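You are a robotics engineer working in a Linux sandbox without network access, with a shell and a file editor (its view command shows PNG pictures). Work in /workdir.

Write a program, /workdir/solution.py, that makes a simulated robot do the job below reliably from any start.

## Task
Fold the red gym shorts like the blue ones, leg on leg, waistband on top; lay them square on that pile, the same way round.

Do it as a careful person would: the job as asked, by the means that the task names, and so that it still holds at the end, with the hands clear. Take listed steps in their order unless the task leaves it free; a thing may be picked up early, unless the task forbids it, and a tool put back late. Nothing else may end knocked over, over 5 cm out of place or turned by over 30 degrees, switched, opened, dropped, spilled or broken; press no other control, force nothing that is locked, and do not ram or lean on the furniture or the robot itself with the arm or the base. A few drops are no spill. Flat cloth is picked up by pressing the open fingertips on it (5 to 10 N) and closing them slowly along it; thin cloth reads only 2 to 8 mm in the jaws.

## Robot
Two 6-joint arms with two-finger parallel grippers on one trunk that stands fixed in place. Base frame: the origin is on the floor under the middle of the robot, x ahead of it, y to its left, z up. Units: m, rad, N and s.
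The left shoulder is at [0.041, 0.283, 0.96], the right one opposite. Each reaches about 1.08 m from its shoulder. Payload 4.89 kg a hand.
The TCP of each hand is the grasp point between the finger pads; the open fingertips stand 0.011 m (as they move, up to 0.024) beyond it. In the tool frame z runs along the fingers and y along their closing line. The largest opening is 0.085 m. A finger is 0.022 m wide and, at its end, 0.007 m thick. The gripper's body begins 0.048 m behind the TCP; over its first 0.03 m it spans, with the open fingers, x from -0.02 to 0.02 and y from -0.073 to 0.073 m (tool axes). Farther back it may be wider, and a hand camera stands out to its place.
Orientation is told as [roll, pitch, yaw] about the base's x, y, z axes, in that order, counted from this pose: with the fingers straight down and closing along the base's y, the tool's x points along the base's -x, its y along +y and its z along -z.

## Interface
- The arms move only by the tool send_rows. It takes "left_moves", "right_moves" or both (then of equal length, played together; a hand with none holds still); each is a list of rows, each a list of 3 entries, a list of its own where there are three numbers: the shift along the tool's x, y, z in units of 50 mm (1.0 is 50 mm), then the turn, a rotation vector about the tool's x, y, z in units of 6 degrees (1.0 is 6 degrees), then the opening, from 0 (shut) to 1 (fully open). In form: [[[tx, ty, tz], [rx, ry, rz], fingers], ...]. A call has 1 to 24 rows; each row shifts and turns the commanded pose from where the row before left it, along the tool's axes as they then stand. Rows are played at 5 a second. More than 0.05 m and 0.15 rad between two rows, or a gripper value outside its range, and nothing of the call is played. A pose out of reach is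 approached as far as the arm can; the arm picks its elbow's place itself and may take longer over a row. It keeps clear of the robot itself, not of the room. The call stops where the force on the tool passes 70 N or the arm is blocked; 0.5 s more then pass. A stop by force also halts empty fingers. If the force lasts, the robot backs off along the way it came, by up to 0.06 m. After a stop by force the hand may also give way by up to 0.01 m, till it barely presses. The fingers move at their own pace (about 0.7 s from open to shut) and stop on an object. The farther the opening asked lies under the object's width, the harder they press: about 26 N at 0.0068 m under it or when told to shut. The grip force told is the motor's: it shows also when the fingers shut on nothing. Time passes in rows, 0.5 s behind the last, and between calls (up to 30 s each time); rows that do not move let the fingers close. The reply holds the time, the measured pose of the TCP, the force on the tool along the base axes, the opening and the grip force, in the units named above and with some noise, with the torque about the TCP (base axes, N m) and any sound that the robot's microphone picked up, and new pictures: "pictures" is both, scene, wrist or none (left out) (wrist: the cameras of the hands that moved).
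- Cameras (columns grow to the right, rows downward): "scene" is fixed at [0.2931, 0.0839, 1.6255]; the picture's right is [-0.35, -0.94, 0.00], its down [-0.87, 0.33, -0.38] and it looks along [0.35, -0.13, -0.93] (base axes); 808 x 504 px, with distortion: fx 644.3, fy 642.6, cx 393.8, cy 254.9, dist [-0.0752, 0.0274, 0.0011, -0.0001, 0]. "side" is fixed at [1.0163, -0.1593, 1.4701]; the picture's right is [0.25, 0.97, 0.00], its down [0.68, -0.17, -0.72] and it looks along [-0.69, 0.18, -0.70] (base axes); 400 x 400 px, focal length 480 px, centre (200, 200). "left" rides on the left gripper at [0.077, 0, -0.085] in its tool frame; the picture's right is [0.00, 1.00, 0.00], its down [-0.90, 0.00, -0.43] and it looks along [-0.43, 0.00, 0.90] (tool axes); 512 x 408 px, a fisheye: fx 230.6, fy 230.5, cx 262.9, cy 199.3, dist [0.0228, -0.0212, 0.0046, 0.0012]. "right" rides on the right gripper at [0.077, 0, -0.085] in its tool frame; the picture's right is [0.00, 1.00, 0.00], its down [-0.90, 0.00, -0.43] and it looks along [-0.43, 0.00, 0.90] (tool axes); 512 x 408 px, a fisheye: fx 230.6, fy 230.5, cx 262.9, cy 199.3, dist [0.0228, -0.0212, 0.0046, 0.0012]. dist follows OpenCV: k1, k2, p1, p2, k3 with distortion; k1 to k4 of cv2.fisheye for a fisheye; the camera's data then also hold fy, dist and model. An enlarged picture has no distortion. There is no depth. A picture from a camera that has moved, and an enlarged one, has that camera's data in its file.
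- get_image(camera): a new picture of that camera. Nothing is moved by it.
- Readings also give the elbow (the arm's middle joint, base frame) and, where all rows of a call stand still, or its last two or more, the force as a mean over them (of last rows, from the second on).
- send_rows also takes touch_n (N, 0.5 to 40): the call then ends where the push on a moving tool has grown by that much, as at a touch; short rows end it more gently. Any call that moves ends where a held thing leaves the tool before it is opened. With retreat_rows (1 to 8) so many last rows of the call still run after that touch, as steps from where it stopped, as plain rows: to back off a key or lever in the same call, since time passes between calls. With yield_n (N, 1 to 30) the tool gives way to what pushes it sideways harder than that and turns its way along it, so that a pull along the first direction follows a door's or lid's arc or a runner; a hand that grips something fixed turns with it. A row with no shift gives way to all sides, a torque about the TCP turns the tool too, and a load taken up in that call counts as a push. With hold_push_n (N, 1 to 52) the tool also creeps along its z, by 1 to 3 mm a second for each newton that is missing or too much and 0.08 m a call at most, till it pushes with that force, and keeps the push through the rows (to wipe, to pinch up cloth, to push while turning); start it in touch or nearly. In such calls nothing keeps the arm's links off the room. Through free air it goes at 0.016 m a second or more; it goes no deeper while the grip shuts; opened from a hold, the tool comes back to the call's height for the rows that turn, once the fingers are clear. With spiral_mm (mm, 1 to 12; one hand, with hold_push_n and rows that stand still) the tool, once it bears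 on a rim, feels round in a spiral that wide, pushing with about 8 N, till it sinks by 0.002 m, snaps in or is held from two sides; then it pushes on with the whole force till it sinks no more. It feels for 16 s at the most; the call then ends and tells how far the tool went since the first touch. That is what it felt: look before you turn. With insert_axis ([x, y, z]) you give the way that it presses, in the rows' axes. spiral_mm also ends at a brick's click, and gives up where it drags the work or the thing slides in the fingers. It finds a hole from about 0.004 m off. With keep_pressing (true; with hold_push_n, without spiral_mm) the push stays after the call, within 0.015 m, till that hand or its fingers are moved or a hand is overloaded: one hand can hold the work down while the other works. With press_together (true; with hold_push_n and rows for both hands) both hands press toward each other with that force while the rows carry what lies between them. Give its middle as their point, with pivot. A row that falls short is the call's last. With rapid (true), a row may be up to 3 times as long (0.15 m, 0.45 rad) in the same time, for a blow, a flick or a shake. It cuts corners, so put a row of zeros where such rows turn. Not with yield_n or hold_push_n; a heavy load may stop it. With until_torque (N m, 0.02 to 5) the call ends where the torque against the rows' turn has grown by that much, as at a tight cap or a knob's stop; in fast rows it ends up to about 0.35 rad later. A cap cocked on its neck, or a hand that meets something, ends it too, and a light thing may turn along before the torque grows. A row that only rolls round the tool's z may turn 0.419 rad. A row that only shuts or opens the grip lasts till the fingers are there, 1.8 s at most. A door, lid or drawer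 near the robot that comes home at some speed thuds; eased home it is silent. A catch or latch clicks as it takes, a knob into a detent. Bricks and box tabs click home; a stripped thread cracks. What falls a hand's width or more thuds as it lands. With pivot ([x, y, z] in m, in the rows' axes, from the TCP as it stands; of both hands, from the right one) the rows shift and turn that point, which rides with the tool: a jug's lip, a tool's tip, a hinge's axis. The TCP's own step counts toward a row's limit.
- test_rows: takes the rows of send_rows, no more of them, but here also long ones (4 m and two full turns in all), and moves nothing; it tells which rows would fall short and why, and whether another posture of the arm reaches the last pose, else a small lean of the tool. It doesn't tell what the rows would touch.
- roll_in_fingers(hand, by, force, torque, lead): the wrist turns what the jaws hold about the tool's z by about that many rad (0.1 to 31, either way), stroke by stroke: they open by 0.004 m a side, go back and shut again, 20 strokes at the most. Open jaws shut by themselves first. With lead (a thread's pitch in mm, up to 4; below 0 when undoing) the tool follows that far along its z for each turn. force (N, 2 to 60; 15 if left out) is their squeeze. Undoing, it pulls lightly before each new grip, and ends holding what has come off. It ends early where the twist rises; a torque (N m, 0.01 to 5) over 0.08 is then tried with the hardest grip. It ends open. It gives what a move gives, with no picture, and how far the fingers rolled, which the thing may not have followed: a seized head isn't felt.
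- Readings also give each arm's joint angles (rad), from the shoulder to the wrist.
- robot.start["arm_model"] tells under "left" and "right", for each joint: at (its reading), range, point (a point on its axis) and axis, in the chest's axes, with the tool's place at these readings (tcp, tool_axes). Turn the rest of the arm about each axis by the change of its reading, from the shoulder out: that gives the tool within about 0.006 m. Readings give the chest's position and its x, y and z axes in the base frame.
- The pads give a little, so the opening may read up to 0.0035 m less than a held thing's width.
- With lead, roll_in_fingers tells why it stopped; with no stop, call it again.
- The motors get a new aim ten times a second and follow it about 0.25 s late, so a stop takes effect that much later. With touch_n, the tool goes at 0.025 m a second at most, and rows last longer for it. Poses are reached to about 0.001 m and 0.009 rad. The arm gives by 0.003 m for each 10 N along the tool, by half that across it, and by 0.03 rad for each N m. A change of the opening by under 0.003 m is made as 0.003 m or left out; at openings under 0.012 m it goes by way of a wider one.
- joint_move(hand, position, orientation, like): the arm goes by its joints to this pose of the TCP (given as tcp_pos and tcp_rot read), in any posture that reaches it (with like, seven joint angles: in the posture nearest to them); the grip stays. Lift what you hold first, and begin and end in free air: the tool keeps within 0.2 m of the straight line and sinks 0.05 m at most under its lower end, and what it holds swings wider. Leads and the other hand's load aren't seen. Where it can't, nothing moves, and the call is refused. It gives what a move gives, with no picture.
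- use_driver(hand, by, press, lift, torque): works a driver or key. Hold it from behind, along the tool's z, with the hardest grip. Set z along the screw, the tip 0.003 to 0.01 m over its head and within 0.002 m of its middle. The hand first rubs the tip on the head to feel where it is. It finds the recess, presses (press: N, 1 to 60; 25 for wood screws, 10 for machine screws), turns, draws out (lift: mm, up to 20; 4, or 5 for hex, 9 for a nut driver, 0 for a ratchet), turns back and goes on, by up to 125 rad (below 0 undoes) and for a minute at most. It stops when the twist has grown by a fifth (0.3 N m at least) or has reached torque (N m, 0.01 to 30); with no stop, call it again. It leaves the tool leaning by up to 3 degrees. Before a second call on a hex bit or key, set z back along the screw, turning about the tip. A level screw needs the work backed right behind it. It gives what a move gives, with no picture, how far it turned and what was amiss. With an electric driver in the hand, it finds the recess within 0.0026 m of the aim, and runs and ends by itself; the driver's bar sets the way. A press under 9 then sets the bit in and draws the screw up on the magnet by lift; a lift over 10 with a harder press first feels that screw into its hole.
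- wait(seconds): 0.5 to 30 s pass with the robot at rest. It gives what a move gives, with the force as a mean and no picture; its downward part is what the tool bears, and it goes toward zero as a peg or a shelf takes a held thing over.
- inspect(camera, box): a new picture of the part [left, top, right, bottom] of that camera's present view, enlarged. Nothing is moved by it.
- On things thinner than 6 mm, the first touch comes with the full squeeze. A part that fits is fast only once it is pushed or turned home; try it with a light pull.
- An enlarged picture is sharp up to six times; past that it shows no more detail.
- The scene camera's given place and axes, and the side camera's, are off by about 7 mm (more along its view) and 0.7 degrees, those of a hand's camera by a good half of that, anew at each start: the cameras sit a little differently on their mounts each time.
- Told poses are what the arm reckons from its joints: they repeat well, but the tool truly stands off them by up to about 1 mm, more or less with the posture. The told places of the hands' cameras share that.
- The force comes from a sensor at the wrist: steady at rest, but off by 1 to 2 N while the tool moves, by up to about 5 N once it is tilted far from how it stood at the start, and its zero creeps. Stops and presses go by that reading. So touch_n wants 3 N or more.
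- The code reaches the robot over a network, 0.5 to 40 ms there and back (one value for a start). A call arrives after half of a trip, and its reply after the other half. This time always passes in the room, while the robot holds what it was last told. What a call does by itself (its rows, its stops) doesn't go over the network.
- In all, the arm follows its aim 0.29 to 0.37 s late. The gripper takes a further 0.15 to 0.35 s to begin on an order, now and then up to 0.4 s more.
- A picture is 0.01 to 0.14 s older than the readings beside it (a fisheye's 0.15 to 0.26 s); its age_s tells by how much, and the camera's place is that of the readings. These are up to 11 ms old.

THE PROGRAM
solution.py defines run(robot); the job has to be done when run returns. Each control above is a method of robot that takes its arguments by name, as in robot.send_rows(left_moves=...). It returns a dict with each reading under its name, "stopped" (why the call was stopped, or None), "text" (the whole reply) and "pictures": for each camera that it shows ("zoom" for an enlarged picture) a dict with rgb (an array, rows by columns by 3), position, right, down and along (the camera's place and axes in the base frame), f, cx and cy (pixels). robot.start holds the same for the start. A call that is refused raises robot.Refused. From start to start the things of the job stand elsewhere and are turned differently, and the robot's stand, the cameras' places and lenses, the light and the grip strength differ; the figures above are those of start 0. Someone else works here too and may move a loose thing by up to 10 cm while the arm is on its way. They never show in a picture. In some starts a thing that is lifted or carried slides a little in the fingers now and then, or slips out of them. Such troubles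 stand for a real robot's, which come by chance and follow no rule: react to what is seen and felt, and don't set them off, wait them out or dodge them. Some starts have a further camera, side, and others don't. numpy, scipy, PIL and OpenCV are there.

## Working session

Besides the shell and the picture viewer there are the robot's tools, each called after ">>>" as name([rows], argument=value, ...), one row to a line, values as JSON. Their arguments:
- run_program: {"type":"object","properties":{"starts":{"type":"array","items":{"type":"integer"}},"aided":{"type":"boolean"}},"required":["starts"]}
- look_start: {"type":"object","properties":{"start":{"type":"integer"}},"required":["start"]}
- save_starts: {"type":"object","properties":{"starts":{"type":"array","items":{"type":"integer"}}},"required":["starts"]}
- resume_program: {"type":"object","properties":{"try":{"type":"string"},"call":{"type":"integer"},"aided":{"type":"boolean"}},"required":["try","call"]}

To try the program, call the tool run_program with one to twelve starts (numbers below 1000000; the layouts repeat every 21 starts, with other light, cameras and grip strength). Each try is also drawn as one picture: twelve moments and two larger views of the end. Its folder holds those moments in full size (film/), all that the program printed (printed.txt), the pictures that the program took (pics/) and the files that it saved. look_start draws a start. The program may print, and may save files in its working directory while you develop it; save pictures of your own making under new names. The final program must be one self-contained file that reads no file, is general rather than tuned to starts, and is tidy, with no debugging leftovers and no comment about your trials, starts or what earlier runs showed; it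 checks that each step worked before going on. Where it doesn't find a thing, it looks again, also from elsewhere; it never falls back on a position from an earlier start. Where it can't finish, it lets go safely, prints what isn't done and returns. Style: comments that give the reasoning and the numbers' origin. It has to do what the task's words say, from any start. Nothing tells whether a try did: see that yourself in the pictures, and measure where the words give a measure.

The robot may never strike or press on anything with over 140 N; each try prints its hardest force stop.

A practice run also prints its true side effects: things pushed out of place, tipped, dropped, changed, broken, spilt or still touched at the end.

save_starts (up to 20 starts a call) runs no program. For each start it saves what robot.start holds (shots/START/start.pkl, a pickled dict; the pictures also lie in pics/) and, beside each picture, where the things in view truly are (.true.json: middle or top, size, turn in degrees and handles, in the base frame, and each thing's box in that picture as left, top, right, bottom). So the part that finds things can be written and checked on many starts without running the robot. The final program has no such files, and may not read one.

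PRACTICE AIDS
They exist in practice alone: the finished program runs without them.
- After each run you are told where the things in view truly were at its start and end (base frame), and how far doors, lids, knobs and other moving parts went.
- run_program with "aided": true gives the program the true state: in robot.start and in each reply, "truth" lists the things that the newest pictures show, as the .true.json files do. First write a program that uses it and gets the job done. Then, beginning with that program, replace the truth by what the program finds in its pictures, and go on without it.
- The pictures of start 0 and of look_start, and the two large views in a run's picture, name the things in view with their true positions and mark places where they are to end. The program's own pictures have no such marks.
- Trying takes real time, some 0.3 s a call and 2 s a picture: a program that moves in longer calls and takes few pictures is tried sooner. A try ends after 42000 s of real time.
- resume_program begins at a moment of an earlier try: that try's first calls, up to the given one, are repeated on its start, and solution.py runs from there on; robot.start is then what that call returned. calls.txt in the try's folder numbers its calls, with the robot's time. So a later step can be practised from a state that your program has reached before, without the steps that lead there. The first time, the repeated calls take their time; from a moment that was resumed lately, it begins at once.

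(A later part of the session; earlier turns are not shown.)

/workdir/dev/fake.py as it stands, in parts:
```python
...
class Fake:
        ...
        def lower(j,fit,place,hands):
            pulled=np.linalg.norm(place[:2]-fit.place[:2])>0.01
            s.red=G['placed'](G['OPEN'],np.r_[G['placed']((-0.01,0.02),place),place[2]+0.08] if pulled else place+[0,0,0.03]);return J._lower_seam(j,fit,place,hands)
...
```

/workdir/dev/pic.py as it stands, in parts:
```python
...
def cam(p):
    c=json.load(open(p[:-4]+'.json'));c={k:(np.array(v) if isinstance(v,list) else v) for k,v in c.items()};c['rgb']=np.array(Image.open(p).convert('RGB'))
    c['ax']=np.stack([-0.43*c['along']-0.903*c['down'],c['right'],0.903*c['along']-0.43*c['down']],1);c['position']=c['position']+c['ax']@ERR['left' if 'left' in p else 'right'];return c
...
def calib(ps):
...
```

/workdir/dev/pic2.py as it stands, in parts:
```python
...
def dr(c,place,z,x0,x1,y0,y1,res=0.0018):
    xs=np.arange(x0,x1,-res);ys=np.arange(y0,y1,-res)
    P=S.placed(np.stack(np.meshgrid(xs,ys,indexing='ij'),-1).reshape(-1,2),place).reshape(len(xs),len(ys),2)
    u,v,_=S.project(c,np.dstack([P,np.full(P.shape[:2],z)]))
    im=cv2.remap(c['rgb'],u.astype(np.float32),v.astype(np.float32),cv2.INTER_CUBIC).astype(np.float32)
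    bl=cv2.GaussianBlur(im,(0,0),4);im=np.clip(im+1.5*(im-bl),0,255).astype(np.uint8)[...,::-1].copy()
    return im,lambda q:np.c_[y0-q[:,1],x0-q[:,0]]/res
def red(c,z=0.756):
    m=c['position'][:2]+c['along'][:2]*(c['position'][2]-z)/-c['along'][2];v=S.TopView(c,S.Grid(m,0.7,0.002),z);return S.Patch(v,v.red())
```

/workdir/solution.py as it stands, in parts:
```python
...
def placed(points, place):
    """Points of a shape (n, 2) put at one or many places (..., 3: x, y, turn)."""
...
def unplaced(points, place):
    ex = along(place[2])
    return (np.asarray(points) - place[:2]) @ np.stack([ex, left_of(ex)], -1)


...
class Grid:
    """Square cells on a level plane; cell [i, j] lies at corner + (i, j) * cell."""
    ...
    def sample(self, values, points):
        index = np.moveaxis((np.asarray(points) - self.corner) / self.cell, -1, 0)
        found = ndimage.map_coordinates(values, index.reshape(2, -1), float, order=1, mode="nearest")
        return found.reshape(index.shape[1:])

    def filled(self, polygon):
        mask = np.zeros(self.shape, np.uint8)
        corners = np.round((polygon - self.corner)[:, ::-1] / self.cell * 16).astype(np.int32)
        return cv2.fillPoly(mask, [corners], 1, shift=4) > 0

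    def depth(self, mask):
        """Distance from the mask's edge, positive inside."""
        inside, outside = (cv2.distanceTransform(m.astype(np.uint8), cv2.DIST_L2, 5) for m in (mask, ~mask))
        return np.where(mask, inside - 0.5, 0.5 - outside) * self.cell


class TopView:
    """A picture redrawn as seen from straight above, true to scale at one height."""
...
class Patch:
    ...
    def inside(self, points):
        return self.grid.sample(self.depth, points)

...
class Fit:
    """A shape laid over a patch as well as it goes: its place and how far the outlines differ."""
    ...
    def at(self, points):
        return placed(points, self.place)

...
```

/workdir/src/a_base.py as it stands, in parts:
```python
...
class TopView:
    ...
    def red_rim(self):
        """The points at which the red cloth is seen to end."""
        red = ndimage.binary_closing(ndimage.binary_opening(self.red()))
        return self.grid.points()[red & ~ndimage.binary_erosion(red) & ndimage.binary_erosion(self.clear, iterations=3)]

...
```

```bash
cd /workdir && cat dev/legs2.py dev/legs.py dev/tops.py; cat build.sh final.sh dev/ed.py dev/all.sh; ls runs | tail -30
```

```text
exec(open('/workdir/dev/pic2.py').read())
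run=int(sys.argv[1]);rows=[]
for a in sys.argv[2:]:
    s,k=a.split(':');d=f'runs/{run:03d}_start{s}'
    ps=[p for p in sorted(glob.glob(d+'/pics/*.png')) if 'left' in p or 'right' in p];calib(ps)
    n=[int(p.split('/')[-1].split('_')[0]) for p in ps];i=n.index(int(k))-2
    c0=cam(ps[i-1]);o=S.Fit(red(c0),S.OPEN);c=cam(ps[i+2]);r=red(c);sh=S.HALF*[1,-1]
    f=min((S.Fit(r,sh,np.r_[S.placed((0,y),o.place),o.place[2]]) for y in (0,0.1,0.2)),key=lambda f:f.mean)
    pull=round(S.unplaced(f.place[:2],o.place)[1]/0.08)*0.08;pl=np.r_[S.placed((0,pull),o.place),o.place[2]]
    row=[]
    for q,place,y0 in ((i-1,o.place,0.35),(i,pl,0.15),(i+1,pl,0.15),(i+2,pl,0.15)):
        im,px=dr(cam(ps[q]),place,0.756,0.05,-0.52,y0,-0.37,0.0019);cv2.polylines(im,[np.int32(px(S.OPEN)*16)],True,(255,255,0),1,cv2.LINE_AA,4);row.append(im)
    cv2.putText(row[0],a+' p%.2f'%pull,(2,14),0,0.5,(0,255,0),2);rows.append(np.hstack(row))
cv2.imwrite('/tmp/a.png',np.vstack(rows))
# legs.py run [starts]: open shorts and the result of every leg fold
exec(open('/workdir/dev/pic.py').read())
def dr(c,place,z,x0,x1,y0,y1,res=0.0018):
    xs=np.arange(x0,x1,-res);ys=np.arange(y0,y1,-res)
    P=S.placed(np.stack(np.meshgrid(xs,ys,indexing='ij'),-1).reshape(-1,2),place).reshape(len(xs),len(ys),2)
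    u,v,_=S.project(c,np.dstack([P,np.full(P.shape[:2],z)]))
    im=cv2.remap(c['rgb'],u.astype(np.float32),v.astype(np.float32),cv2.INTER_CUBIC).astype(np.float32)
    bl=cv2.GaussianBlur(im,(0,0),4);im=np.clip(im+1.5*(im-bl),0,255).astype(np.uint8)[...,::-1].copy()
    return im,lambda q:np.c_[y0-q[:,1],x0-q[:,0]]/res
def red(c,z=0.756):
    m=c['position'][:2]+c['along'][:2]*(c['position'][2]-z)/-c['along'][2];v=S.TopView(c,S.Grid(m,0.7,0.002),z);return S.Patch(v,v.red())
run=int(sys.argv[1]);ims=[]
for d in [f'runs/{run:03d}_start{s}' for s in sys.argv[2:]] or sorted(glob.glob(f'runs/{run:03d}_start*')):
    ps=[p for p in sorted(glob.glob(d+'/pics/*.png')) if 'left' in p or 'right' in p];calib(ps)
    n=[int(p.split('/')[-1].split('_')[0]) for p in ps]
    for i in range(5,len(ps)-2):
        if n[i+1]==n[i]+1:
            c0=cam(ps[i-1]);o=S.Fit(red(c0),S.OPEN);c=cam(ps[i+2]);r=red(c);sh=S.HALF*[1,-1]
            f=min((S.Fit(r,sh,np.r_[S.placed((0,y),o.place),o.place[2]]) for y in (0,0.1,0.2)),key=lambda f:f.mean)
            im,px=dr(c,f.place,0.756,0.04,-0.5,0.04,-0.35);cv2.polylines(im,[np.int32(px(sh)*16)],True,(255,255,0),1,cv2.LINE_AA,4)
            cv2.putText(im,'%s %d w%.0f o%.0f p%.0f'%(d[-4:],n[i+2],f.worst*1000,o.worst*1000,100*S.unplaced(f.place[:2],o.place)[1]),(2,12),0,0.42,(0,0,0),1);ims.append(im)
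k=7
ims+=[ims[0]*0]*(-len(ims)%k)
cv2.imwrite('/tmp/a.png',np.vstack([np.hstack(ims[i:i+k]) for i in range(0,len(ims),k)]))
# tops.py run [starts]: top views in the pile's frame: last bare blue, red just laid, red at the very end
import cv2,glob,json,sys,numpy as np
sys.path.insert(0,'/workdir')
import final_v1 as S
from PIL import Image
def cam(p):
    c=json.load(open(p[:-4]+'.json'));c={k:(np.array(v) if isinstance(v,list) else v) for k,v in c.items()};c['rgb']=np.array(Image.open(p).convert('RGB'))
    c['ax']=np.stack([-0.43*c['along']-0.903*c['down'],c['right'],0.903*c['along']-0.43*c['down']],1);c['position']=c['position']+c['ax']@ERR['left' if 'left' in p else 'right'];return c
ERR={}
def calib(ps):
    for h in('left','right'):
        ERR[h]=np.zeros(3);q=[p for p in ps if h in p][2:]
        for k in range(0,4,2):
            cs=[cam(p) for p in q[k:k+2]]
            if S.norm(cs[0]['position']-cs[1]['position'])>0.04 or cs[0]['right']@cs[1]['right']>-0.5: break
            g=S.Grid(cs[0]["position"][:2],0.5,0.002);vs=[S.TopView(c,g,0.77) for c in cs];both=g.depth(vs[0].clear&vs[1].clear);a,b=(S.Patch(v,v.red()) for v in vs)
            if min(a.area,b.area)<0.005: break
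            rim=a.outline[g.sample(both,a.outline)>0.03]
            if len(rim)<60: break
            x=S.least_squares(lambda s:b.inside(rim+s),(0.001,0.001),loss='soft_l1',f_scale=0.002).x
            ERR[h][:2]+=np.linalg.solve(cs[0]['ax'][:2,:2]-cs[1]['ax'][:2,:2],x)
def draw(c,place,side,z,W=360):
    xs=np.linspace(0.07,-0.335,W);ys=np.linspace(0.149*side+0.2025,0.149*side-0.2025,W)
    P=S.placed(np.stack(np.meshgrid(xs,ys,indexing='ij'),-1).reshape(-1,2),place).reshape(W,W,2)
    u,v,_=S.project(c,np.dstack([P,np.full((W,W),z)]))
    return cv2.remap(c['rgb'],u.astype(np.float32),v.astype(np.float32),cv2.INTER_CUBIC)[...,::-1].copy(),lambda q:np.c_[(0.149*side+0.2025-q[:,1]),(0.07-q[:,0])]/0.405*(W-1)
run=int(sys.argv[1]);ims=[]
for d in [f'runs/{run:03d}_start{s}' for s in sys.argv[2:]] or sorted(glob.glob(f'runs/{run:03d}_start*')):
    ps=[p for p in sorted(glob.glob(d+'/pics/*.png')) if 'left' in p or 'right' in p][::-1]
    reds=[];blue=None;calib(ps[::-1]);print({h:(e*1000).round(1) for h,e in ERR.items()})
    for p in ps[:14]:
        c=cam(p);m=c['position'][:2]+c['along'][:2]*(c['position'][2]-0.78)/-c['along'][2]
        g=S.Grid(m,0.6,0.002)
        v=S.TopView(c,g,0.786);b=S.Patch(v,v.blue())
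        if b.area>0.055 and b.area<0.085 and b.whole:
            f={s:S.Fit(b,S.FOLDED*[1,s]) for s in(1,-1)};side=min(f,key=lambda s:f[s].mean)
            if f[side].mean<0.008: blue=(c,b,f[side].place,side,p);break
        v=S.TopView(c,g,0.798);r=S.Patch(v,v.red())
        if r.area>0.05 and r.whole: reds.append((c,r,p))
    if blue is None or not reds: print(d,'no');continue
    c,b,place,side,p=blue;bo=S.unplaced(b.outline,place)
    out=[]
    if '-b' in sys.argv or len(sys.argv)>2:
        im,px=draw(c,place,side,0.786);out.append(np.clip(im*1.6,0,255).astype(np.uint8))
    c2,r,p2=[x for x in reds if S.norm(x[1].middle-b.middle)<0.05][-1];im,px=draw(c2,place,side,0.798);cv2.polylines(im,[np.int32(px(bo)*16)],True,(255,255,0),1,cv2.LINE_AA,4);out.append(im)
    ro=S.unplaced(r.outline,place);bey=np.r_[bo.min(0)-ro.min(0),ro.max(0)-bo.max(0)]
    print(d[-4:],p[-14:],p2[-14:],len(reds),'beyond fold,y-,waist,y+',(bey*1000).round(),'max out %.0f, max in %.0f'%(-b.inside(r.outline).min()*1000,-r.inside(b.outline).min()*1000))
    if len(sys.argv)>2:
        c3,r3,_=reds[0];f=S.Fit(r3,S.FOLDED*[1,side]);out.append(draw(c3,f.place,side,0.798)[0])
    for im in out: cv2.putText(im,d.split('start')[1],(4,16),0,0.6,(0,255,0),2)
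    ims+=out
n=3 if len(sys.argv)>2 else 4
ims+=[ims[0]*0]*(-len(ims)%n)
cv2.imwrite('/tmp/a.png',np.vstack([np.hstack(ims[i:i+n]) for i in range(0,len(ims),n)]))
#!/bin/sh
cat src/a_base.py src/b2_pattern.py src/b_bench.py src/c_open.py dev/rec.py dev/$1.py > solution.py
#!/bin/sh
cat src/0_head.py src/a_base.py src/b2_pattern.py src/b_bench.py src/c_open.py src/d_run.py | grep -v '# DEV$' > solution.py
def sub(path,old,new):
    s=open(path).read(); assert s.count(old)==1,(path,s.count(old),old[:60]); open(path,'w').write(s.replace(old,new))
def between(path,a,b,new):
    s=open(path).read(); i=s.index(a); j=s.index(b,i) if b else len(s); open(path,'w').write(s[:i]+new+s[j:])
A,P,B,C=('/workdir/src/'+n for n in ('a_base.py','b2_pattern.py','b_bench.py','c_open.py'))
#!/bin/sh
export HIDE='\|calibrate\|^pile\|variant\|^span\|^seen\|STEP\|flipped'"$H"
python dev/fake.py 0 1 2 3 5 6 7 8 9 > /tmp/f1.txt 2>&1 &
python dev/fake.py 10 11 13 14 15 16 17 18 19 20 > /tmp/f2.txt 2>&1; wait
cat /tmp/f1.txt /tmp/f2.txt | awk '/^==/{delete seen; n=0} /^spread plan/{n++; if(n<=3) next} !seen[$0]++' | sed 's/array//g' | cut -c1-${1:-200}
021_start51
021_start54
021_start56
021_start61
021_start62
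022_start1008
022_start1009
022_start1010
022_start1011
022_start1012
022_start1013
022_start1014
022_start1015
022_start1016
022_start1017
022_start1018
022_start1019
023_start1010
024_start1020
024_start1021
024_start1023
024_start1024
024_start1026
024_start1027
024_start1029
024_start1030
024_start1031
024_start1032
024_start1038
024_start1039
```

```bash
cd /workdir && ls runs/024_start1031/pics | grep png | tr '\n' ' '; python3 dev/legs2.py 24 1031:123 1024:101 && echo ok
```

```text
000_left.png 000_right.png 000_scene.png 000_side.png 002_left.png 003_right.png 011_left.png 013_left.png 016_right.png 018_right.png 021_right.png 023_right.png 026_left.png 028_left.png 031_left.png 040_left.png 042_left.png 055_left.png 065_right.png 080_left.png 096_left.png 110_left.png 116_left.png 117_right.png 123_left.png 130_left.png 133_left.png 141_left.png 143_left.png 153_left.png 161_left.png ok
```

View /tmp/a.png

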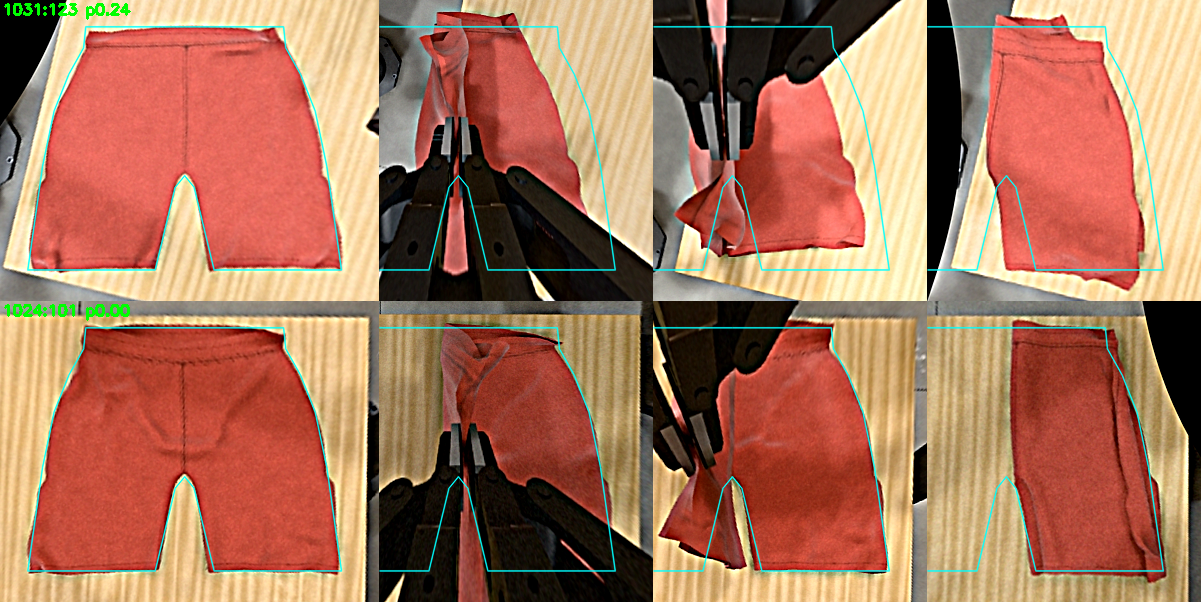

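```bash
cd /workdir && ls runs/024_start1031; grep -h "lower\|^fold\|seen half\|slid\|RES" runs/024_start1031/printed.txt runs/024_start1031/log.txt 2>/dev/null | cut -c1-220; echo; for d in runs/024_*; do echo $d; grep -h "^seen \[\|lower\|^fold\|seen half" $d/printed.txt | grep -B1 -A2 lower | cut -c1-200; done; cat dev/pic2.py | head -40
```

```text
calls.txt
film
film.png
log.txt
my
pics
printed.txt
solution.py
#90 get_image do>step>go_on_from_open>fold_legs>lower_seam>picture {'camera': 'left'}
#91 get_image do>step>go_on_from_open>fold_legs>lower_seam>picture {'camera': 'right'}
lower [0.46  0.427 1.981] [0. 0.] 0.008 240
fold ('left', 'right') 0.24 0.7 [[0.31, 0.36], [0.29, 0.02]] [[-0.035, -0.038], [-0.038, -0.037]]
seen half [0.459 0.481 1.919] [1.059 0.006 0.023 0.003]
#97 t=250.7 w=2671 do>step>lay_on_pile>bring_together>slide>rub>travel>play n=12 {'rapid': True} l[0.598, 0.415, 0.923] F[0.1, -0.6, 0.5] M[0.09, 0.01, 0.01] w0.0248 r[0.731, 0.195, 0.922] F[-0.4, 0.1, -0.3] M[-0.03, -0.
#98 t=252.7 w=2684 do>step>lay_on_pile>bring_together>slide>rub>play n=6  l[0.6, 0.416, 0.782] F[-0.1, -1.1, 0.6] M[0.19, 0.01, 0.03] w0.0248 r[0.733, 0.196, 0.783] F[-0.2, 0.0, 0.6] M[-0.01, -0.01, 0.02] w0.0248 
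#99 t=257.6 w=2787 do>step>lay_on_pile>bring_together>slide>rub>play n=21 {'hold_push_n': 5} l[0.666, 0.176, 0.78] F[-0.7, 0.3, 1.8] M[0.19, -0.06, 0.01] w0.0248 r[0.9, 0.203, 0.79] F[-0.8, -2.3, 0.4] M[0.14, -0.06, 0.06
#100 t=259.3 w=2817 do>step>lay_on_pile>bring_together>slide>rub>lift>play n=5  l[0.663, 0.18, 0.914] F[-0.6, -1.8, -0.1] M[0.25, -0.09, 0.02] w0.0248 r[0.874, 0.17, 0.906] F[-0.9, -1.6, 0.2] M[0.1, -0.08, -0.02] w0.0248
#101 t=263.1 w=2820 do>step>lay_on_pile>bring_together>slide>look>find>view>travel>play n=15 {'rapid': True} l[0.811, 0.134, 1.095] F[-0.2, -1.1, 0.6] M[0.13, -0.02, -0.01] w0.0853 r[0.42, -0.58, 1.182] F[0.1, 0.3, -0.2]
#102 get_image do>step>lay_on_pile>bring_together>slide>look>find>view>picture {'camera': 'left'}
slid [0.515 0.124 2.864] [1.044 0.006 0.034]
RES beyond fold,crotch,waist,seam [-0.     0.012  0.016 -0.006] turn 0.015 [1.021 0.005 0.03  0.047] False

runs/024_start1020
runs/024_start1021
runs/024_start1023
runs/024_start1024
runs/024_start1026
runs/024_start1027
runs/024_start1029
runs/024_start1030
runs/024_start1031
runs/024_start1032
runs/024_start1038
runs/024_start1039
# legs.py run [starts]: open shorts and the result of every leg fold
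exec(open('/workdir/dev/pic.py').read())
def dr(c,place,z,x0,x1,y0,y1,res=0.0018):
    xs=np.arange(x0,x1,-res);ys=np.arange(y0,y1,-res)
    P=S.placed(np.stack(np.meshgrid(xs,ys,indexing='ij'),-1).reshape(-1,2),place).reshape(len(xs),len(ys),2)
    u,v,_=S.project(c,np.dstack([P,np.full(P.shape[:2],z)]))
    im=cv2.remap(c['rgb'],u.astype(np.float32),v.astype(np.float32),cv2.INTER_CUBIC).astype(np.float32)
    bl=cv2.GaussianBlur(im,(0,0),4);im=np.clip(im+1.5*(im-bl),0,255).astype(np.uint8)[...,::-1].copy()
    return im,lambda q:np.c_[y0-q[:,1],x0-q[:,0]]/res
def red(c,z=0.756):
    m=c['position'][:2]+c['along'][:2]*(c['position'][2]-z)/-c['along'][2];v=S.TopView(c,S.Grid(m,0.7,0.002),z);return S.Patch(v,v.red())
```

```bash
cd /workdir && for d in runs/024_*; do echo $d; grep -h "^seen \[\|^lower\|^fold\|^seen half" $d/log.txt | grep -B1 -A2 "^lower" | cut -c1-200; done; cat dev/pic.py | head -30; cat dev/rec.py; cat dev/e7.py
```

```text
runs/024_start1020
seen [ 0.528 -0.098  3.278] [0.994 0.005 0.019]
lower [ 0.532 -0.213  3.341] [0.    0.001] -0.013 367
fold ('left', 'right') 0.08 0.7 [[0.62, -0.39], [0.94, -0.47]] [[0.012, -0.029], [0.019, -0.008]]
seen half [ 0.519 -0.199  3.254] [1.017 0.004 0.017 0.002]
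runs/024_start1021
seen [0.45  0.184 3.145] [0.934 0.008 0.032]
lower [0.45  0.189 3.139] [ 0.002 -0.004] 0.003 400
fold ('right', 'left') 0.0 0.7 [[0.54, -0.02], [0.86, -0.07]] [[0.002, 0.007], [0.004, -0.001]]
seen half [0.445 0.197 3.147] [1.021 0.005 0.025 0.008]
runs/024_start1023
seen [0.504 0.041 3.273] [0.987 0.005 0.018]
lower [ 0.521 -0.227  3.316] [ 0.    -0.003] -0.011 332
fold ('left', 'right') 0.24 0.7 [[0.61, -0.41], [0.93, -0.48]] [[0.017, -0.024], [0.022, -0.013]]
seen half [ 0.515 -0.215  3.248] [0.993 0.004 0.012 0.059]
--
seen [0.493 0.035 3.242] [0.922 0.01  0.042]
lower [ 0.5   -0.228  3.167] [-0.007 -0.033] -0.002 272
fold ('left', 'right') 0.24 0.7 [[0.59, -0.41], [0.9, -0.52]] [[0.002, -0.036], [-0.007, -0.085]]
seen half [ 0.496 -0.225  3.13 ] [0.938 0.005 0.015 0.001]
runs/024_start1024
seen [ 0.649 -0.19   4.574] [1.003 0.003 0.011]
lower [ 0.651 -0.191  4.579] [-0.002  0.003] -0.013 499
fold ('right', 'left') 0.0 0.7 [[0.86, -0.13], [0.99, 0.17]] [[-0.011, -0.004], [-0.008, 0.002]]
seen half [ 0.635 -0.188  4.543] [0.997 0.004 0.014 0.066]
--
seen [ 0.648 -0.187  4.579] [0.953 0.006 0.02 ]
lower [ 0.65  -0.185  4.589] [-0.004 -0.011] -0.002 438
fold ('right', 'left') 0.0 0.7 [[0.85, -0.13], [0.98, 0.18]] [[-0.003, -0.006], [-0.001, -0.009]]
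seen half [ 0.646 -0.189  4.583] [0.983 0.004 0.011 0.013]
runs/024_start1026
seen [0.548 0.259 2.925] [0.957 0.006 0.019]
lower [0.512 0.147 3.061] [ 0.003 -0.004] -0.006 270
fold ('right', 'left') 0.08 0.7 [[0.53, -0.04], [0.81, -0.23]] [[0.035, -0.024], [0.045, 0.014]]
seen half [0.499 0.182 2.951] [0.967 0.008 0.029 0.095]
--
seen [0.552 0.258 2.845] [0.901 0.012 0.035]
lower [0.525 0.163 2.914] [-0.001 -0.009] 0.008 207
fold ('right', 'left') 0.08 0.7 [[0.52, -0.04], [0.77, -0.25]] [[0.02, -0.015], [0.022, 0.001]]
seen half [0.496 0.178 2.855] [0.989 0.006 0.015 0.039]
runs/024_start1027
seen [0.911 0.088 0.635] [0.986 0.005 0.023]
lower [0.848 0.187 0.676] [-0.006  0.003] -0.001 299
fold ('left', 'right') 0.08 0.7 [[0.7, 0.29], [0.37, 0.22]] [[0.016, -0.04], [0.022, -0.019]]
seen half [0.859 0.181 0.632] [1.017 0.006 0.023 0.007]
runs/024_start1029
seen [0.505 0.163 2.613] [0.991 0.003 0.011]
lower [ 0.393 -0.005  2.643] [0.    0.007] -0.005 355
fold ('left', 'right') 0.16 0.7 [[0.36, -0.19], [0.55, -0.46]] [[0.014, -0.038], [0.018, -0.022]]
seen half [0.393 0.012 2.594] [0.989 0.004 0.014 0.007]
runs/024_start1030
seen [ 0.526 -0.097  3.281] [0.996 0.005 0.019]
lower [ 0.533 -0.229  3.396] [ 0.008 -0.002] -0.006 337
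fold ('left', 'right') 0.08 0.7 [[0.61, -0.39], [0.94, -0.47]] [[0.031, -0.035], [0.039, -0.008]]
seen half [ 0.509 -0.208  3.296] [1.014 0.004 0.014 0.018]
runs/024_start1031
seen [0.698 0.578 1.98 ] [0.974 0.004 0.014]
lower [0.46  0.427 1.981] [0. 0.] 0.008 240
fold ('left', 'right') 0.24 0.7 [[0.31, 0.36], [0.29, 0.02]] [[-0.035, -0.038], [-0.038, -0.037]]
seen half [0.459 0.481 1.919] [1.059 0.006 0.023 0.003]
runs/024_start1032
seen [0.522 0.04  3.136] [0.974 0.008 0.034]
lower [ 0.518 -0.261  3.321] [ 0.008 -0.007] 0.011 353
fold ('left', 'right') 0.24 0.7 [[0.57, -0.42], [0.88, -0.53]] [[0.056, -0.044], [0.073, -0.001]]
seen half [ 0.481 -0.233  3.195] [1.078 0.007 0.024 0.018]
--
seen [0.513 0.037 3.139] [0.962 0.009 0.035]
lower [ 0.505 -0.26   3.327] [ 0.003 -0.009] -0.0 343
fold ('left', 'right') 0.24 0.7 [[0.56, -0.42], [0.87, -0.53]] [[0.049, -0.042], [0.067, 0.006]]
seen half [ 0.483 -0.237  3.248] [1.067e+00 7.000e-03 2.800e-02 1.000e-03]
runs/024_start1038
seen [0.708 0.548 1.799] [0.961 0.005 0.016]
lower [0.516 0.52  1.871] [ 0.002 -0.001] -0.005 335
fold ('left', 'right') 0.16 0.7 [[0.36, 0.42], [0.29, 0.09]] [[0.027, -0.026], [0.031, -0.005]]
seen half [0.528 0.531 1.834] [1.022 0.006 0.025 0.007]
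runs/024_start1039
seen [0.532 0.287 2.738] [0.997 0.005 0.026]
lower [0.444 0.131 2.79 ] [ 0.    -0.002] 0.005 360
fold ('right', 'left') 0.16 0.7 [[0.43, -0.08], [0.67, -0.31]] [[0.037, -0.014], [0.042, 0.0]]
seen half [0.433 0.144 2.723] [1.039 0.005 0.028 0.029]
# tops.py run [starts]: top views in the pile's frame: last bare blue, red just laid, red at the very end
import cv2,glob,json,sys,numpy as np
sys.path.insert(0,'/workdir')
import final_v1 as S
from PIL import Image
def cam(p):
    c=json.load(open(p[:-4]+'.json'));c={k:(np.array(v) if isinstance(v,list) else v) for k,v in c.items()};c['rgb']=np.array(Image.open(p).convert('RGB'))
    c['ax']=np.stack([-0.43*c['along']-0.903*c['down'],c['right'],0.903*c['along']-0.43*c['down']],1);c['position']=c['position']+c['ax']@ERR['left' if 'left' in p else 'right'];return c
ERR={}
def calib(ps):
    for h in('left','right'):
        ERR[h]=np.zeros(3);q=[p for p in ps if h in p][2:]
        for k in range(0,4,2):
            cs=[cam(p) for p in q[k:k+2]]
            if S.norm(cs[0]['position']-cs[1]['position'])>0.04 or cs[0]['right']@cs[1]['right']>-0.5: break
            g=S.Grid(cs[0]["position"][:2],0.5,0.002);vs=[S.TopView(c,g,0.77) for c in cs];both=g.depth(vs[0].clear&vs[1].clear);a,b=(S.Patch(v,v.red()) for v in vs)
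            if min(a.area,b.area)<0.005: break
            rim=a.outline[g.sample(both,a.outline)>0.03]
            if len(rim)<60: break
            x=S.least_squares(lambda s:b.inside(rim+s),(0.001,0.001),loss='soft_l1',f_scale=0.002).x
            ERR[h][:2]+=np.linalg.solve(cs[0]['ax'][:2,:2]-cs[1]['ax'][:2,:2],x)
def draw(c,place,side,z,W=360):
    xs=np.linspace(0.07,-0.335,W);ys=np.linspace(0.149*side+0.2025,0.149*side-0.2025,W)
    P=S.placed(np.stack(np.meshgrid(xs,ys,indexing='ij'),-1).reshape(-1,2),place).reshape(W,W,2)
    u,v,_=S.project(c,np.dstack([P,np.full((W,W),z)]))
    return cv2.remap(c['rgb'],u.astype(np.float32),v.astype(np.float32),cv2.INTER_CUBIC)[...,::-1].copy(),lambda q:np.c_[(0.149*side+0.2025-q[:,1]),(0.07-q[:,0])]/0.405*(W-1)


# ======== dev recorder (not part of the final program)
import os, pickle, sys, time, traceback
class Rec:
    def __init__(s, robot):
        s.r=robot; s.start=robot.start; s.Refused=robot.Refused; s.n=0; s.t0=time.time(); s.T=None; s.all={}
        os.makedirs('my',exist_ok=True); s.note(robot.start)
        pickle.dump(robot.start,open('my/start.pkl','wb'))
    def note(s,o):
        for t in o.get('truth',[]) or []:
            if t['name'].startswith('red'): s.T=t
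    def __getattr__(s,name):
        def f(**k):
            s.n+=1
            o=getattr(s.r,name)(**k); s.note(o)
            st='>'.join(x.name for x in traceback.extract_stack()[:-1] if x.filename.endswith('solution.py') and x.name not in('run','send','move','main','<listcomp>'))
            opt={a:b for a,b in k.items() if not a.endswith('_moves')}
            if name=='send_rows':
                hs=[h for h in HANDS if h+'_moves' in k]
                print(f"#{s.n} t={o['t']} w={time.time()-s.t0:.0f} {st} n={len(k[hs[0]+'_moves'])} {opt or ''}",*[f"{h[0]}{np.round(o[h+'_tcp_pos'],3).tolist()} F{o[h+'_contact_force']} M{o.get(h+'_moment')} w{o[h+'_grip_width']}" for h in hs],('STOP '+o['stopped'][:110]) if o['stopped'] else '')
                extra=[l for l in o['text'].split('\n') if not l.startswith(('t:','left_','right_','chest','left joints','right joints','stopped'))]
                if extra: print('    EXTRA',extra)
            else: print(f"#{s.n} {name} {st} {opt}")
            if o.get('pictures'):
                pickle.dump(dict(pictures=o['pictures'],truth=o.get('truth'),stack=st),open(f'my/{s.n:03d}.pkl','wb'))
            if name=='send_rows' and o.get('truth') and s.T: print('    TRUE',s.T['own_corners'],s.T['neck'],s.T['lies_open'],s.T['top_z'])
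            sys.stdout.flush()
            return o
        return f
def run(robot):
    keep=sys.stdout; sys.stdout=open('log.txt','w')
    try: main(Rec(robot))
    except Exception: traceback.print_exc(file=sys.stdout); print('CRASH',traceback.format_exc()[-300:],file=keep)
    finally: sys.stdout.flush(); sys.stdout=keep
START=int(os.getcwd().split('start')[-1].split('_')[0]) if 'start' in os.getcwd() else 0

FAKE='fk' in os.getcwd()
PATIENCE=260 if FAKE else 650
def main(robot):
    j=Job(robot)
    try: j.do()
    except Failed as e: print('FAILED',e)
    j.tidy_up()
    pickle.dump(dict(mount=j.bench.mount_error,pile=j.bench.pile,top=j.bench.top,table=j.bench.table),open('my/bench.pkl','wb'))
```

```bash
cd /workdir && ./final.sh && cp solution.py /tmp/v2a.py && cp final_v1.py solution.py && cat > dev/lower.py <<'EOF'
# lower.py run [starts]: the fit of the lower half at mid-fold, local (red) and searched (cyan)
exec(open('/workdir/dev/pic2.py').read().replace("exec(open('/workdir/dev/pic.py').read())","exec(open('/workdir/dev/pic.py').read().replace('import final_v1 as S','sys.path.insert(0,\"/tmp\");import v2a as S'))"))
run=int(sys.argv[1]);ims=[]
for d in [f'runs/{run:03d}_start{s}' for s in sys.argv[2:]] or sorted(glob.glob(f'runs/{run:03d}_start*')):
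    ps=[p for p in sorted(glob.glob(d+'/pics/*.png')) if 'left' in p or 'right' in p];calib(ps)
    n=[int(p.split('/')[-1].split('_')[0]) for p in ps]
    for i in range(5,len(ps)-2):
        if n[i+1]==n[i]+1:
            c0=cam(ps[i-1]);cl=red(c0);o=S.Fit(cl,S.OPEN);side=-1
            cs=[dict(cam(ps[q]),shut=True) for q in(i,i+1)]
            tcp=[c['position']-c['ax']@[0.077,0,-0.109] for c in cs]
            pull=round(np.mean([S.unplaced(t[:2],o.place)[1] for t in tcp])/0.08)*0.08
            place=np.r_[S.placed((0,pull),o.place),o.place[2]]
            grid=S.Grid(S.placed((-S.LENGTH/2,side*S.HIP),place),0.35,0.002)
            views=[S.TopView(c,grid,0.754) for c in cs]
            allrim=np.vstack([v.red_rim() for v in views]);y=side*S.unplaced(allrim,place)[:,1]
            def ls(rim,p): return S.least_squares(lambda at:cl.inside(o.at(S.unplaced(rim,at))),p,loss='soft_l1',f_scale=0.003,x_scale=(1,1,4)).x
            old=ls(allrim[y>0.14],place)
            rim=allrim[y>0.08]
            g=np.stack(np.meshgrid(np.linspace(-.08,.08,9),side*np.linspace(-.1,.04,8),np.linspace(-.24,.24,9)),-1).reshape(-1,3)
            g=np.c_[S.placed(g[:,:2],place),place[2]+g[:,2]]
            cost=lambda at:np.minimum(np.abs(cl.inside(o.at(S.unplaced(rim,at)))),0.02).mean()
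            new=ls(rim,min(g,key=cost))
            rel=lambda p:np.r_[S.unplaced(p[:2],place),p[2]-place[2]].round(3)
            r=red(cam(ps[i+2]));hull=cv2.convexHull(r.outline.astype(np.float32))[:,0];notch=r.grid.sample(r.grid.depth(r.grid.filled(hull)),r.outline).max()
            print(d[-4:],n[i+2],'pull',pull,'old',rel(old),round(cost(old),4),'new',rel(new),round(cost(new),4),len(rim),'notch',round(notch,3))
            a,px=dr(cs[0],place,0.754,0.08,-0.52,0.1,-0.37,0.0024);b,_=dr(cs[1],place,0.754,0.08,-0.52,0.1,-0.37,0.0024)
            im=np.maximum(a,b)
            for p,col in((old,(0,255,0)),(new,(255,255,0))): cv2.polylines(im,[np.int32(px(S.unplaced(S.placed(S.unplaced(cl.outline,o.place),p),place))*16)],True,col,1,cv2.LINE_AA,4)
            for q in px(S.unplaced(rim,place)): cv2.circle(im,tuple(np.int32(q).tolist()),0,(255,0,0))
            cv2.putText(im,'%s %d'%(d[-4:],n[i+2]),(2,12),0,0.42,(0,0,0),1);ims.append(im)
            im=dr(cam(ps[i+2]),place,0.756,0.08,-0.52,0.1,-0.37,0.0024)[0];cv2.putText(im,'n%.0f'%(notch*1000),(2,12),0,0.42,(0,0,0),1)
            cv2.polylines(im,[np.int32(px(S.unplaced(S.placed(S.unplaced(cl.outline,o.place),new),place))*16)],True,col,1,cv2.LINE_AA,4);ims.append(im)
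k=8
ims+=[ims[0]*0]*(-len(ims)%k)
cv2.imwrite('/tmp/a.png',np.vstack([np.hstack(ims[i:i+k]) for i in range(0,len(ims),k)]))
EOF
python3 dev/lower.py 24
```

```text
1020 106 pull 0.08 old [0.011 0.033 0.061] 0.0032 new [0.01  0.033 0.062] 0.0032 422 notch 0.009
1021 185 pull 0.0 old [-0.    -0.006 -0.006] 0.003 new [ 0.    -0.006 -0.006] 0.003 461 notch 0.01
1023 111 pull 0.24 old [0.017 0.026 0.042] 0.0031 new [0.016 0.027 0.044] 0.0031 390 notch 0.011
1023 288 pull 0.24 old [ 0.019  0.021 -0.073] 0.0036 new [ 0.016  0.022 -0.071] 0.0035 333 notch 0.009
1024 101 pull 0.0 old [0.001 0.001 0.004] 0.0021 new [-0.     0.001  0.006] 0.0021 559 notch 0.013
1024 199 pull 0.0 old [-0.003  0.     0.009] 0.0016 new [-0.003  0.     0.009] 0.0016 503 notch 0.012
1026 125 pull 0.08 old [0.01  0.035 0.136] 0.0019 new [0.01  0.035 0.135] 0.0019 330 notch 0.017
1026 220 pull 0.08 old [-0.004  0.017  0.07 ] 0.0029 new [-0.003  0.018  0.069] 0.0029 267 notch 0.013
1027 175 pull 0.08 old [0.009 0.036 0.038] 0.0021 new [0.007 0.037 0.042] 0.0021 354 notch 0.014
1029 102 pull 0.16 old [0.011 0.039 0.029] 0.0024 new [0.012 0.039 0.028] 0.0023 403 notch 0.012
1030 111 pull 0.08 old [0.01  0.052 0.118] 0.0038 new [0.008 0.052 0.121] 0.0037 400 notch 0.013
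1031 123 pull 0.24 old [0.017 0.079 0.087] 0.0024 new [0.018 0.08  0.088] 0.0024 313 notch 0.022
1032 120 pull 0.24 old [0.002 0.061 0.187] 0.0035 new [0.003 0.06  0.183] 0.0035 414 notch 0.011
1032 229 pull 0.24 old [0.005 0.056 0.19 ] 0.0034 new [0.002 0.056 0.194] 0.0034 403 notch 0.011
1038 114 pull 0.16 old [0.015 0.031 0.07 ] 0.0021 new [0.015 0.031 0.069] 0.0021 392 notch 0.015
1039 112 pull 0.16 old [0.019 0.017 0.054] 0.0029 new [0.018 0.017 0.056] 0.0029 387 notch 0.009
```

View /tmp/a.png

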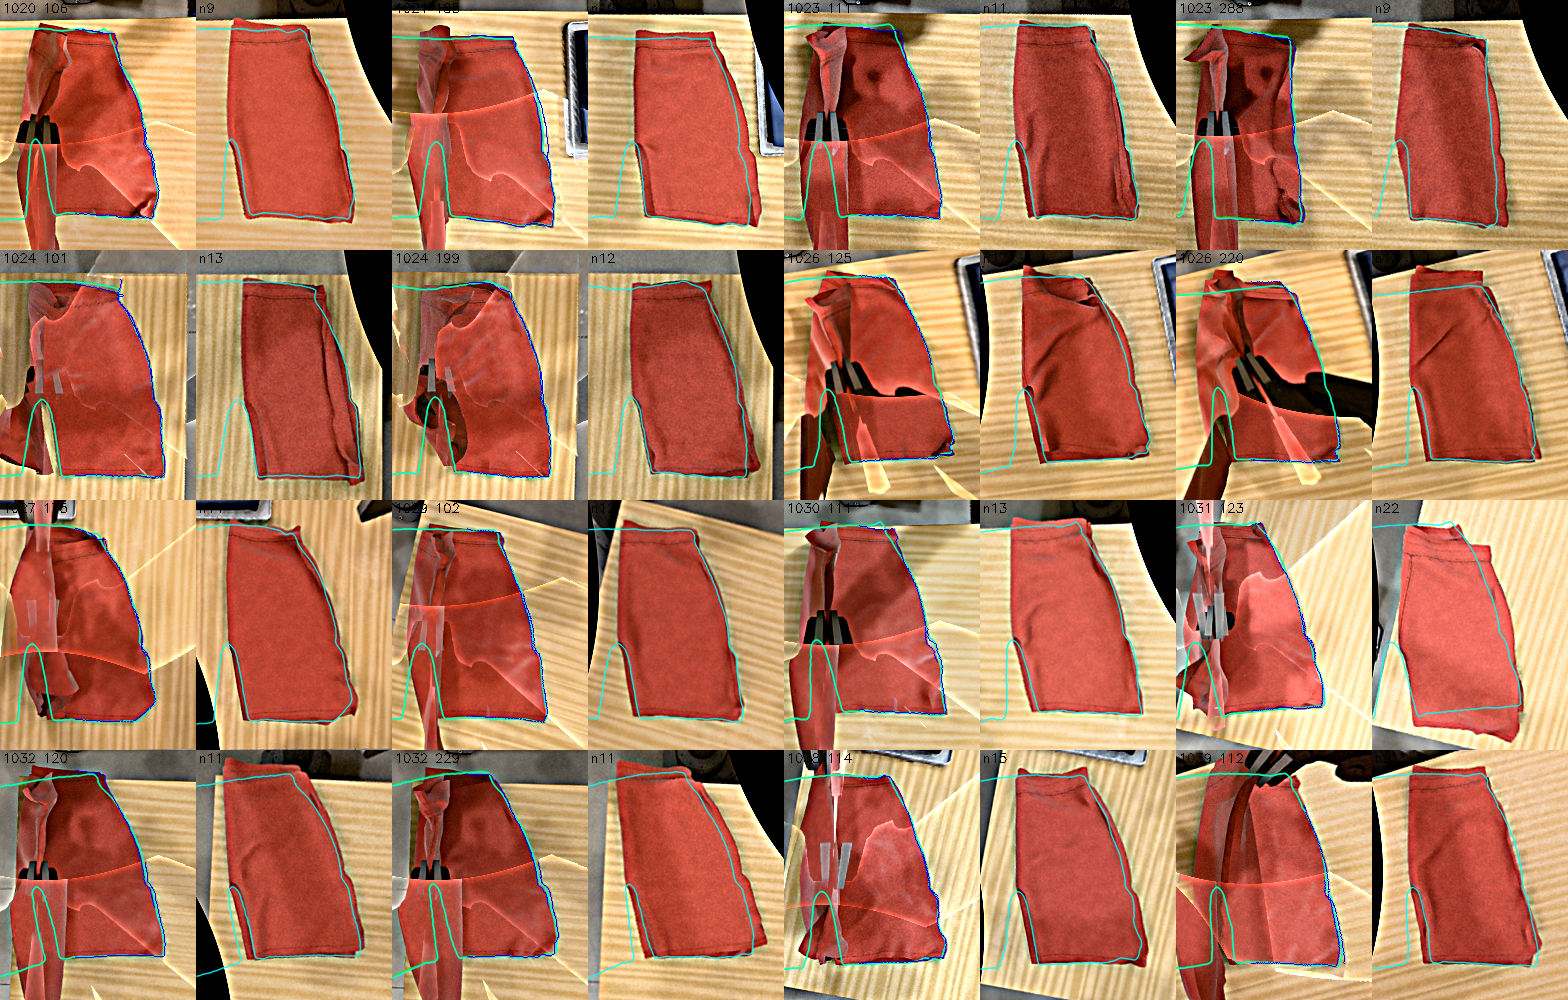

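```bash
cd /workdir && for d in runs/019_* runs/020_* runs/021_*; do grep -H "^seen half" $d/log.txt 2>/dev/null| sed 's/.log.txt//' | cut -c1-200; done; python3 dev/lower.py 22
```

```text
runs/019_start21:seen half [ 0.416 -0.024  2.792] [0.977 0.005 0.013]
runs/019_start22:seen half [ 0.555 -0.176  3.356] [1.014 0.004 0.017]
runs/019_start24:seen half [ 0.513 -0.178  3.183] [1.044 0.005 0.018]
runs/019_start26:seen half [ 0.481 -0.19   3.281] [1.005 0.005 0.025]
runs/019_start27:seen half [ 0.535 -0.194  3.215] [1.013 0.006 0.021]
runs/019_start29:seen half [0.408 0.24  3.034] [0.974 0.004 0.012]
runs/021_start34:seen half [0.616 0.426 1.754] [1.065 0.007 0.032]
runs/021_start39:seen half [0.526 0.174 3.014] [1.135 0.012 0.072]
runs/021_start39:seen half [0.517 0.201 2.918] [1.029 0.005 0.024]
runs/021_start42:seen half [0.411 0.04  2.662] [1.004 0.004 0.011]
runs/021_start43:seen half [ 0.539 -0.183  3.333] [1.01  0.004 0.018]
runs/021_start44:seen half [0.455 0.49  2.013] [1.027 0.005 0.024]
runs/021_start44:seen half [0.436 0.484 1.975] [1.029 0.004 0.023]
runs/021_start49:seen half [ 0.664 -0.284  4.852] [1.039 0.004 0.022]
runs/021_start51:seen half [0.541 0.514 1.898] [1.045 0.005 0.026]
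runs/021_start54:seen half [ 0.536 -0.189  3.384] [1.004 0.004 0.014]
runs/021_start56:seen half [ 0.652 -0.493  4.685] [0.967 0.006 0.017]
runs/021_start61:seen half [0.885 0.112 0.645] [1.023 0.005 0.017]
runs/021_start62:seen half [0.721 0.108 1.712] [1.023 0.005 0.024]
1008 109 pull 0.16 old [0.006 0.018 0.176] 0.0025 new [0.007 0.018 0.175] 0.0025 492 notch 0.018
1008 177 pull 0.16 old [0.001 0.02  0.132] 0.0019 new [0.002 0.019 0.128] 0.0019 489 notch 0.012
1009 183 pull 0.08 old [-0.016  0.018  0.209] 0.0028 new [-0.014  0.017  0.204] 0.0028 430 notch 0.016
1009 374 pull 0.08 old [-0.023  0.018  0.217] 0.0038 new [-0.02   0.017  0.205] 0.0036 421 notch 0.015
1009 475 pull 0.08 old [-0.014  0.022  0.213] 0.0035 new [-0.013  0.021  0.208] 0.0035 439 notch 0.02
1009 540 pull 0.08 old [-0.027  0.023  0.237] 0.006 new [-0.025  0.023  0.231] 0.0061 449 notch 0.011
1009 633 pull 0.08 old [-0.012  0.021  0.186] 0.0026 new [-0.012  0.021  0.185] 0.0026 386 notch 0.01
1010 127 pull 0.24 old [-0.011  0.028  0.177] 0.0032 new [-0.011  0.028  0.174] 0.0032 402 notch 0.017
1010 336 pull 0.24 old [-0.007  0.033  0.223] 0.0037 new [-0.005  0.033  0.22 ] 0.0036 417 notch 0.009
1010 594 pull 0.24 old [-0.016  0.041  0.201] 0.0039 new [-0.015  0.04   0.198] 0.0039 396 notch 0.01
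1011 123 pull 0.24 old [-0.009  0.05   0.339] 0.0032 new [-0.009  0.05   0.336] 0.0031 477 notch 0.029
1011 196 pull 0.24 old [-0.016  0.047  0.3  ] 0.0036 new [-0.016  0.047  0.298] 0.0036 459 notch 0.011
1012 151 pull 0.0 old [-0.006  0.006  0.021] 0.0022 new [-0.005  0.006  0.02 ] 0.0021 468 notch 0.014
1013 147 pull 0.0 old [-0.008  0.008  0.034] 0.0045 new [-0.007  0.008  0.032] 0.0044 526 notch 0.016
1014 110 pull 0.24 old [-0.008  0.02   0.157] 0.0025 new [-0.007  0.02   0.154] 0.0024 447 notch 0.017
1015 233 pull 0.0 old [-0.002  0.009  0.023] 0.0017 new [-0.003  0.009  0.023] 0.0018 453 notch 0.01
1016 312 pull 0.0 old [-0.012  0.016  0.054] 0.0045 new [-0.011  0.016  0.054] 0.0046 443 notch 0.01
1016 417 pull 0.0 old [-0.014  0.018  0.061] 0.0043 new [-0.011  0.018  0.058] 0.0042 434 notch 0.012
1017 114 pull 0.16 old [-0.015  0.019  0.126] 0.0037 new [-0.014  0.018  0.123] 0.0037 416 notch 0.013
1018 112 pull 0.16 old [-0.001  0.013  0.216] 0.0026 new [0.    0.012 0.208] 0.0026 397 notch 0.024
1018 171 pull 0.16 old [-0.003 -0.004  0.136] 0.0036 new [-0.002 -0.005  0.131] 0.0036 409 notch 0.012
1019 123 pull 0.0 old [0.    0.001 0.011] 0.0015 new [-0.     0.002  0.013] 0.0015 430 notch 0.009
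```

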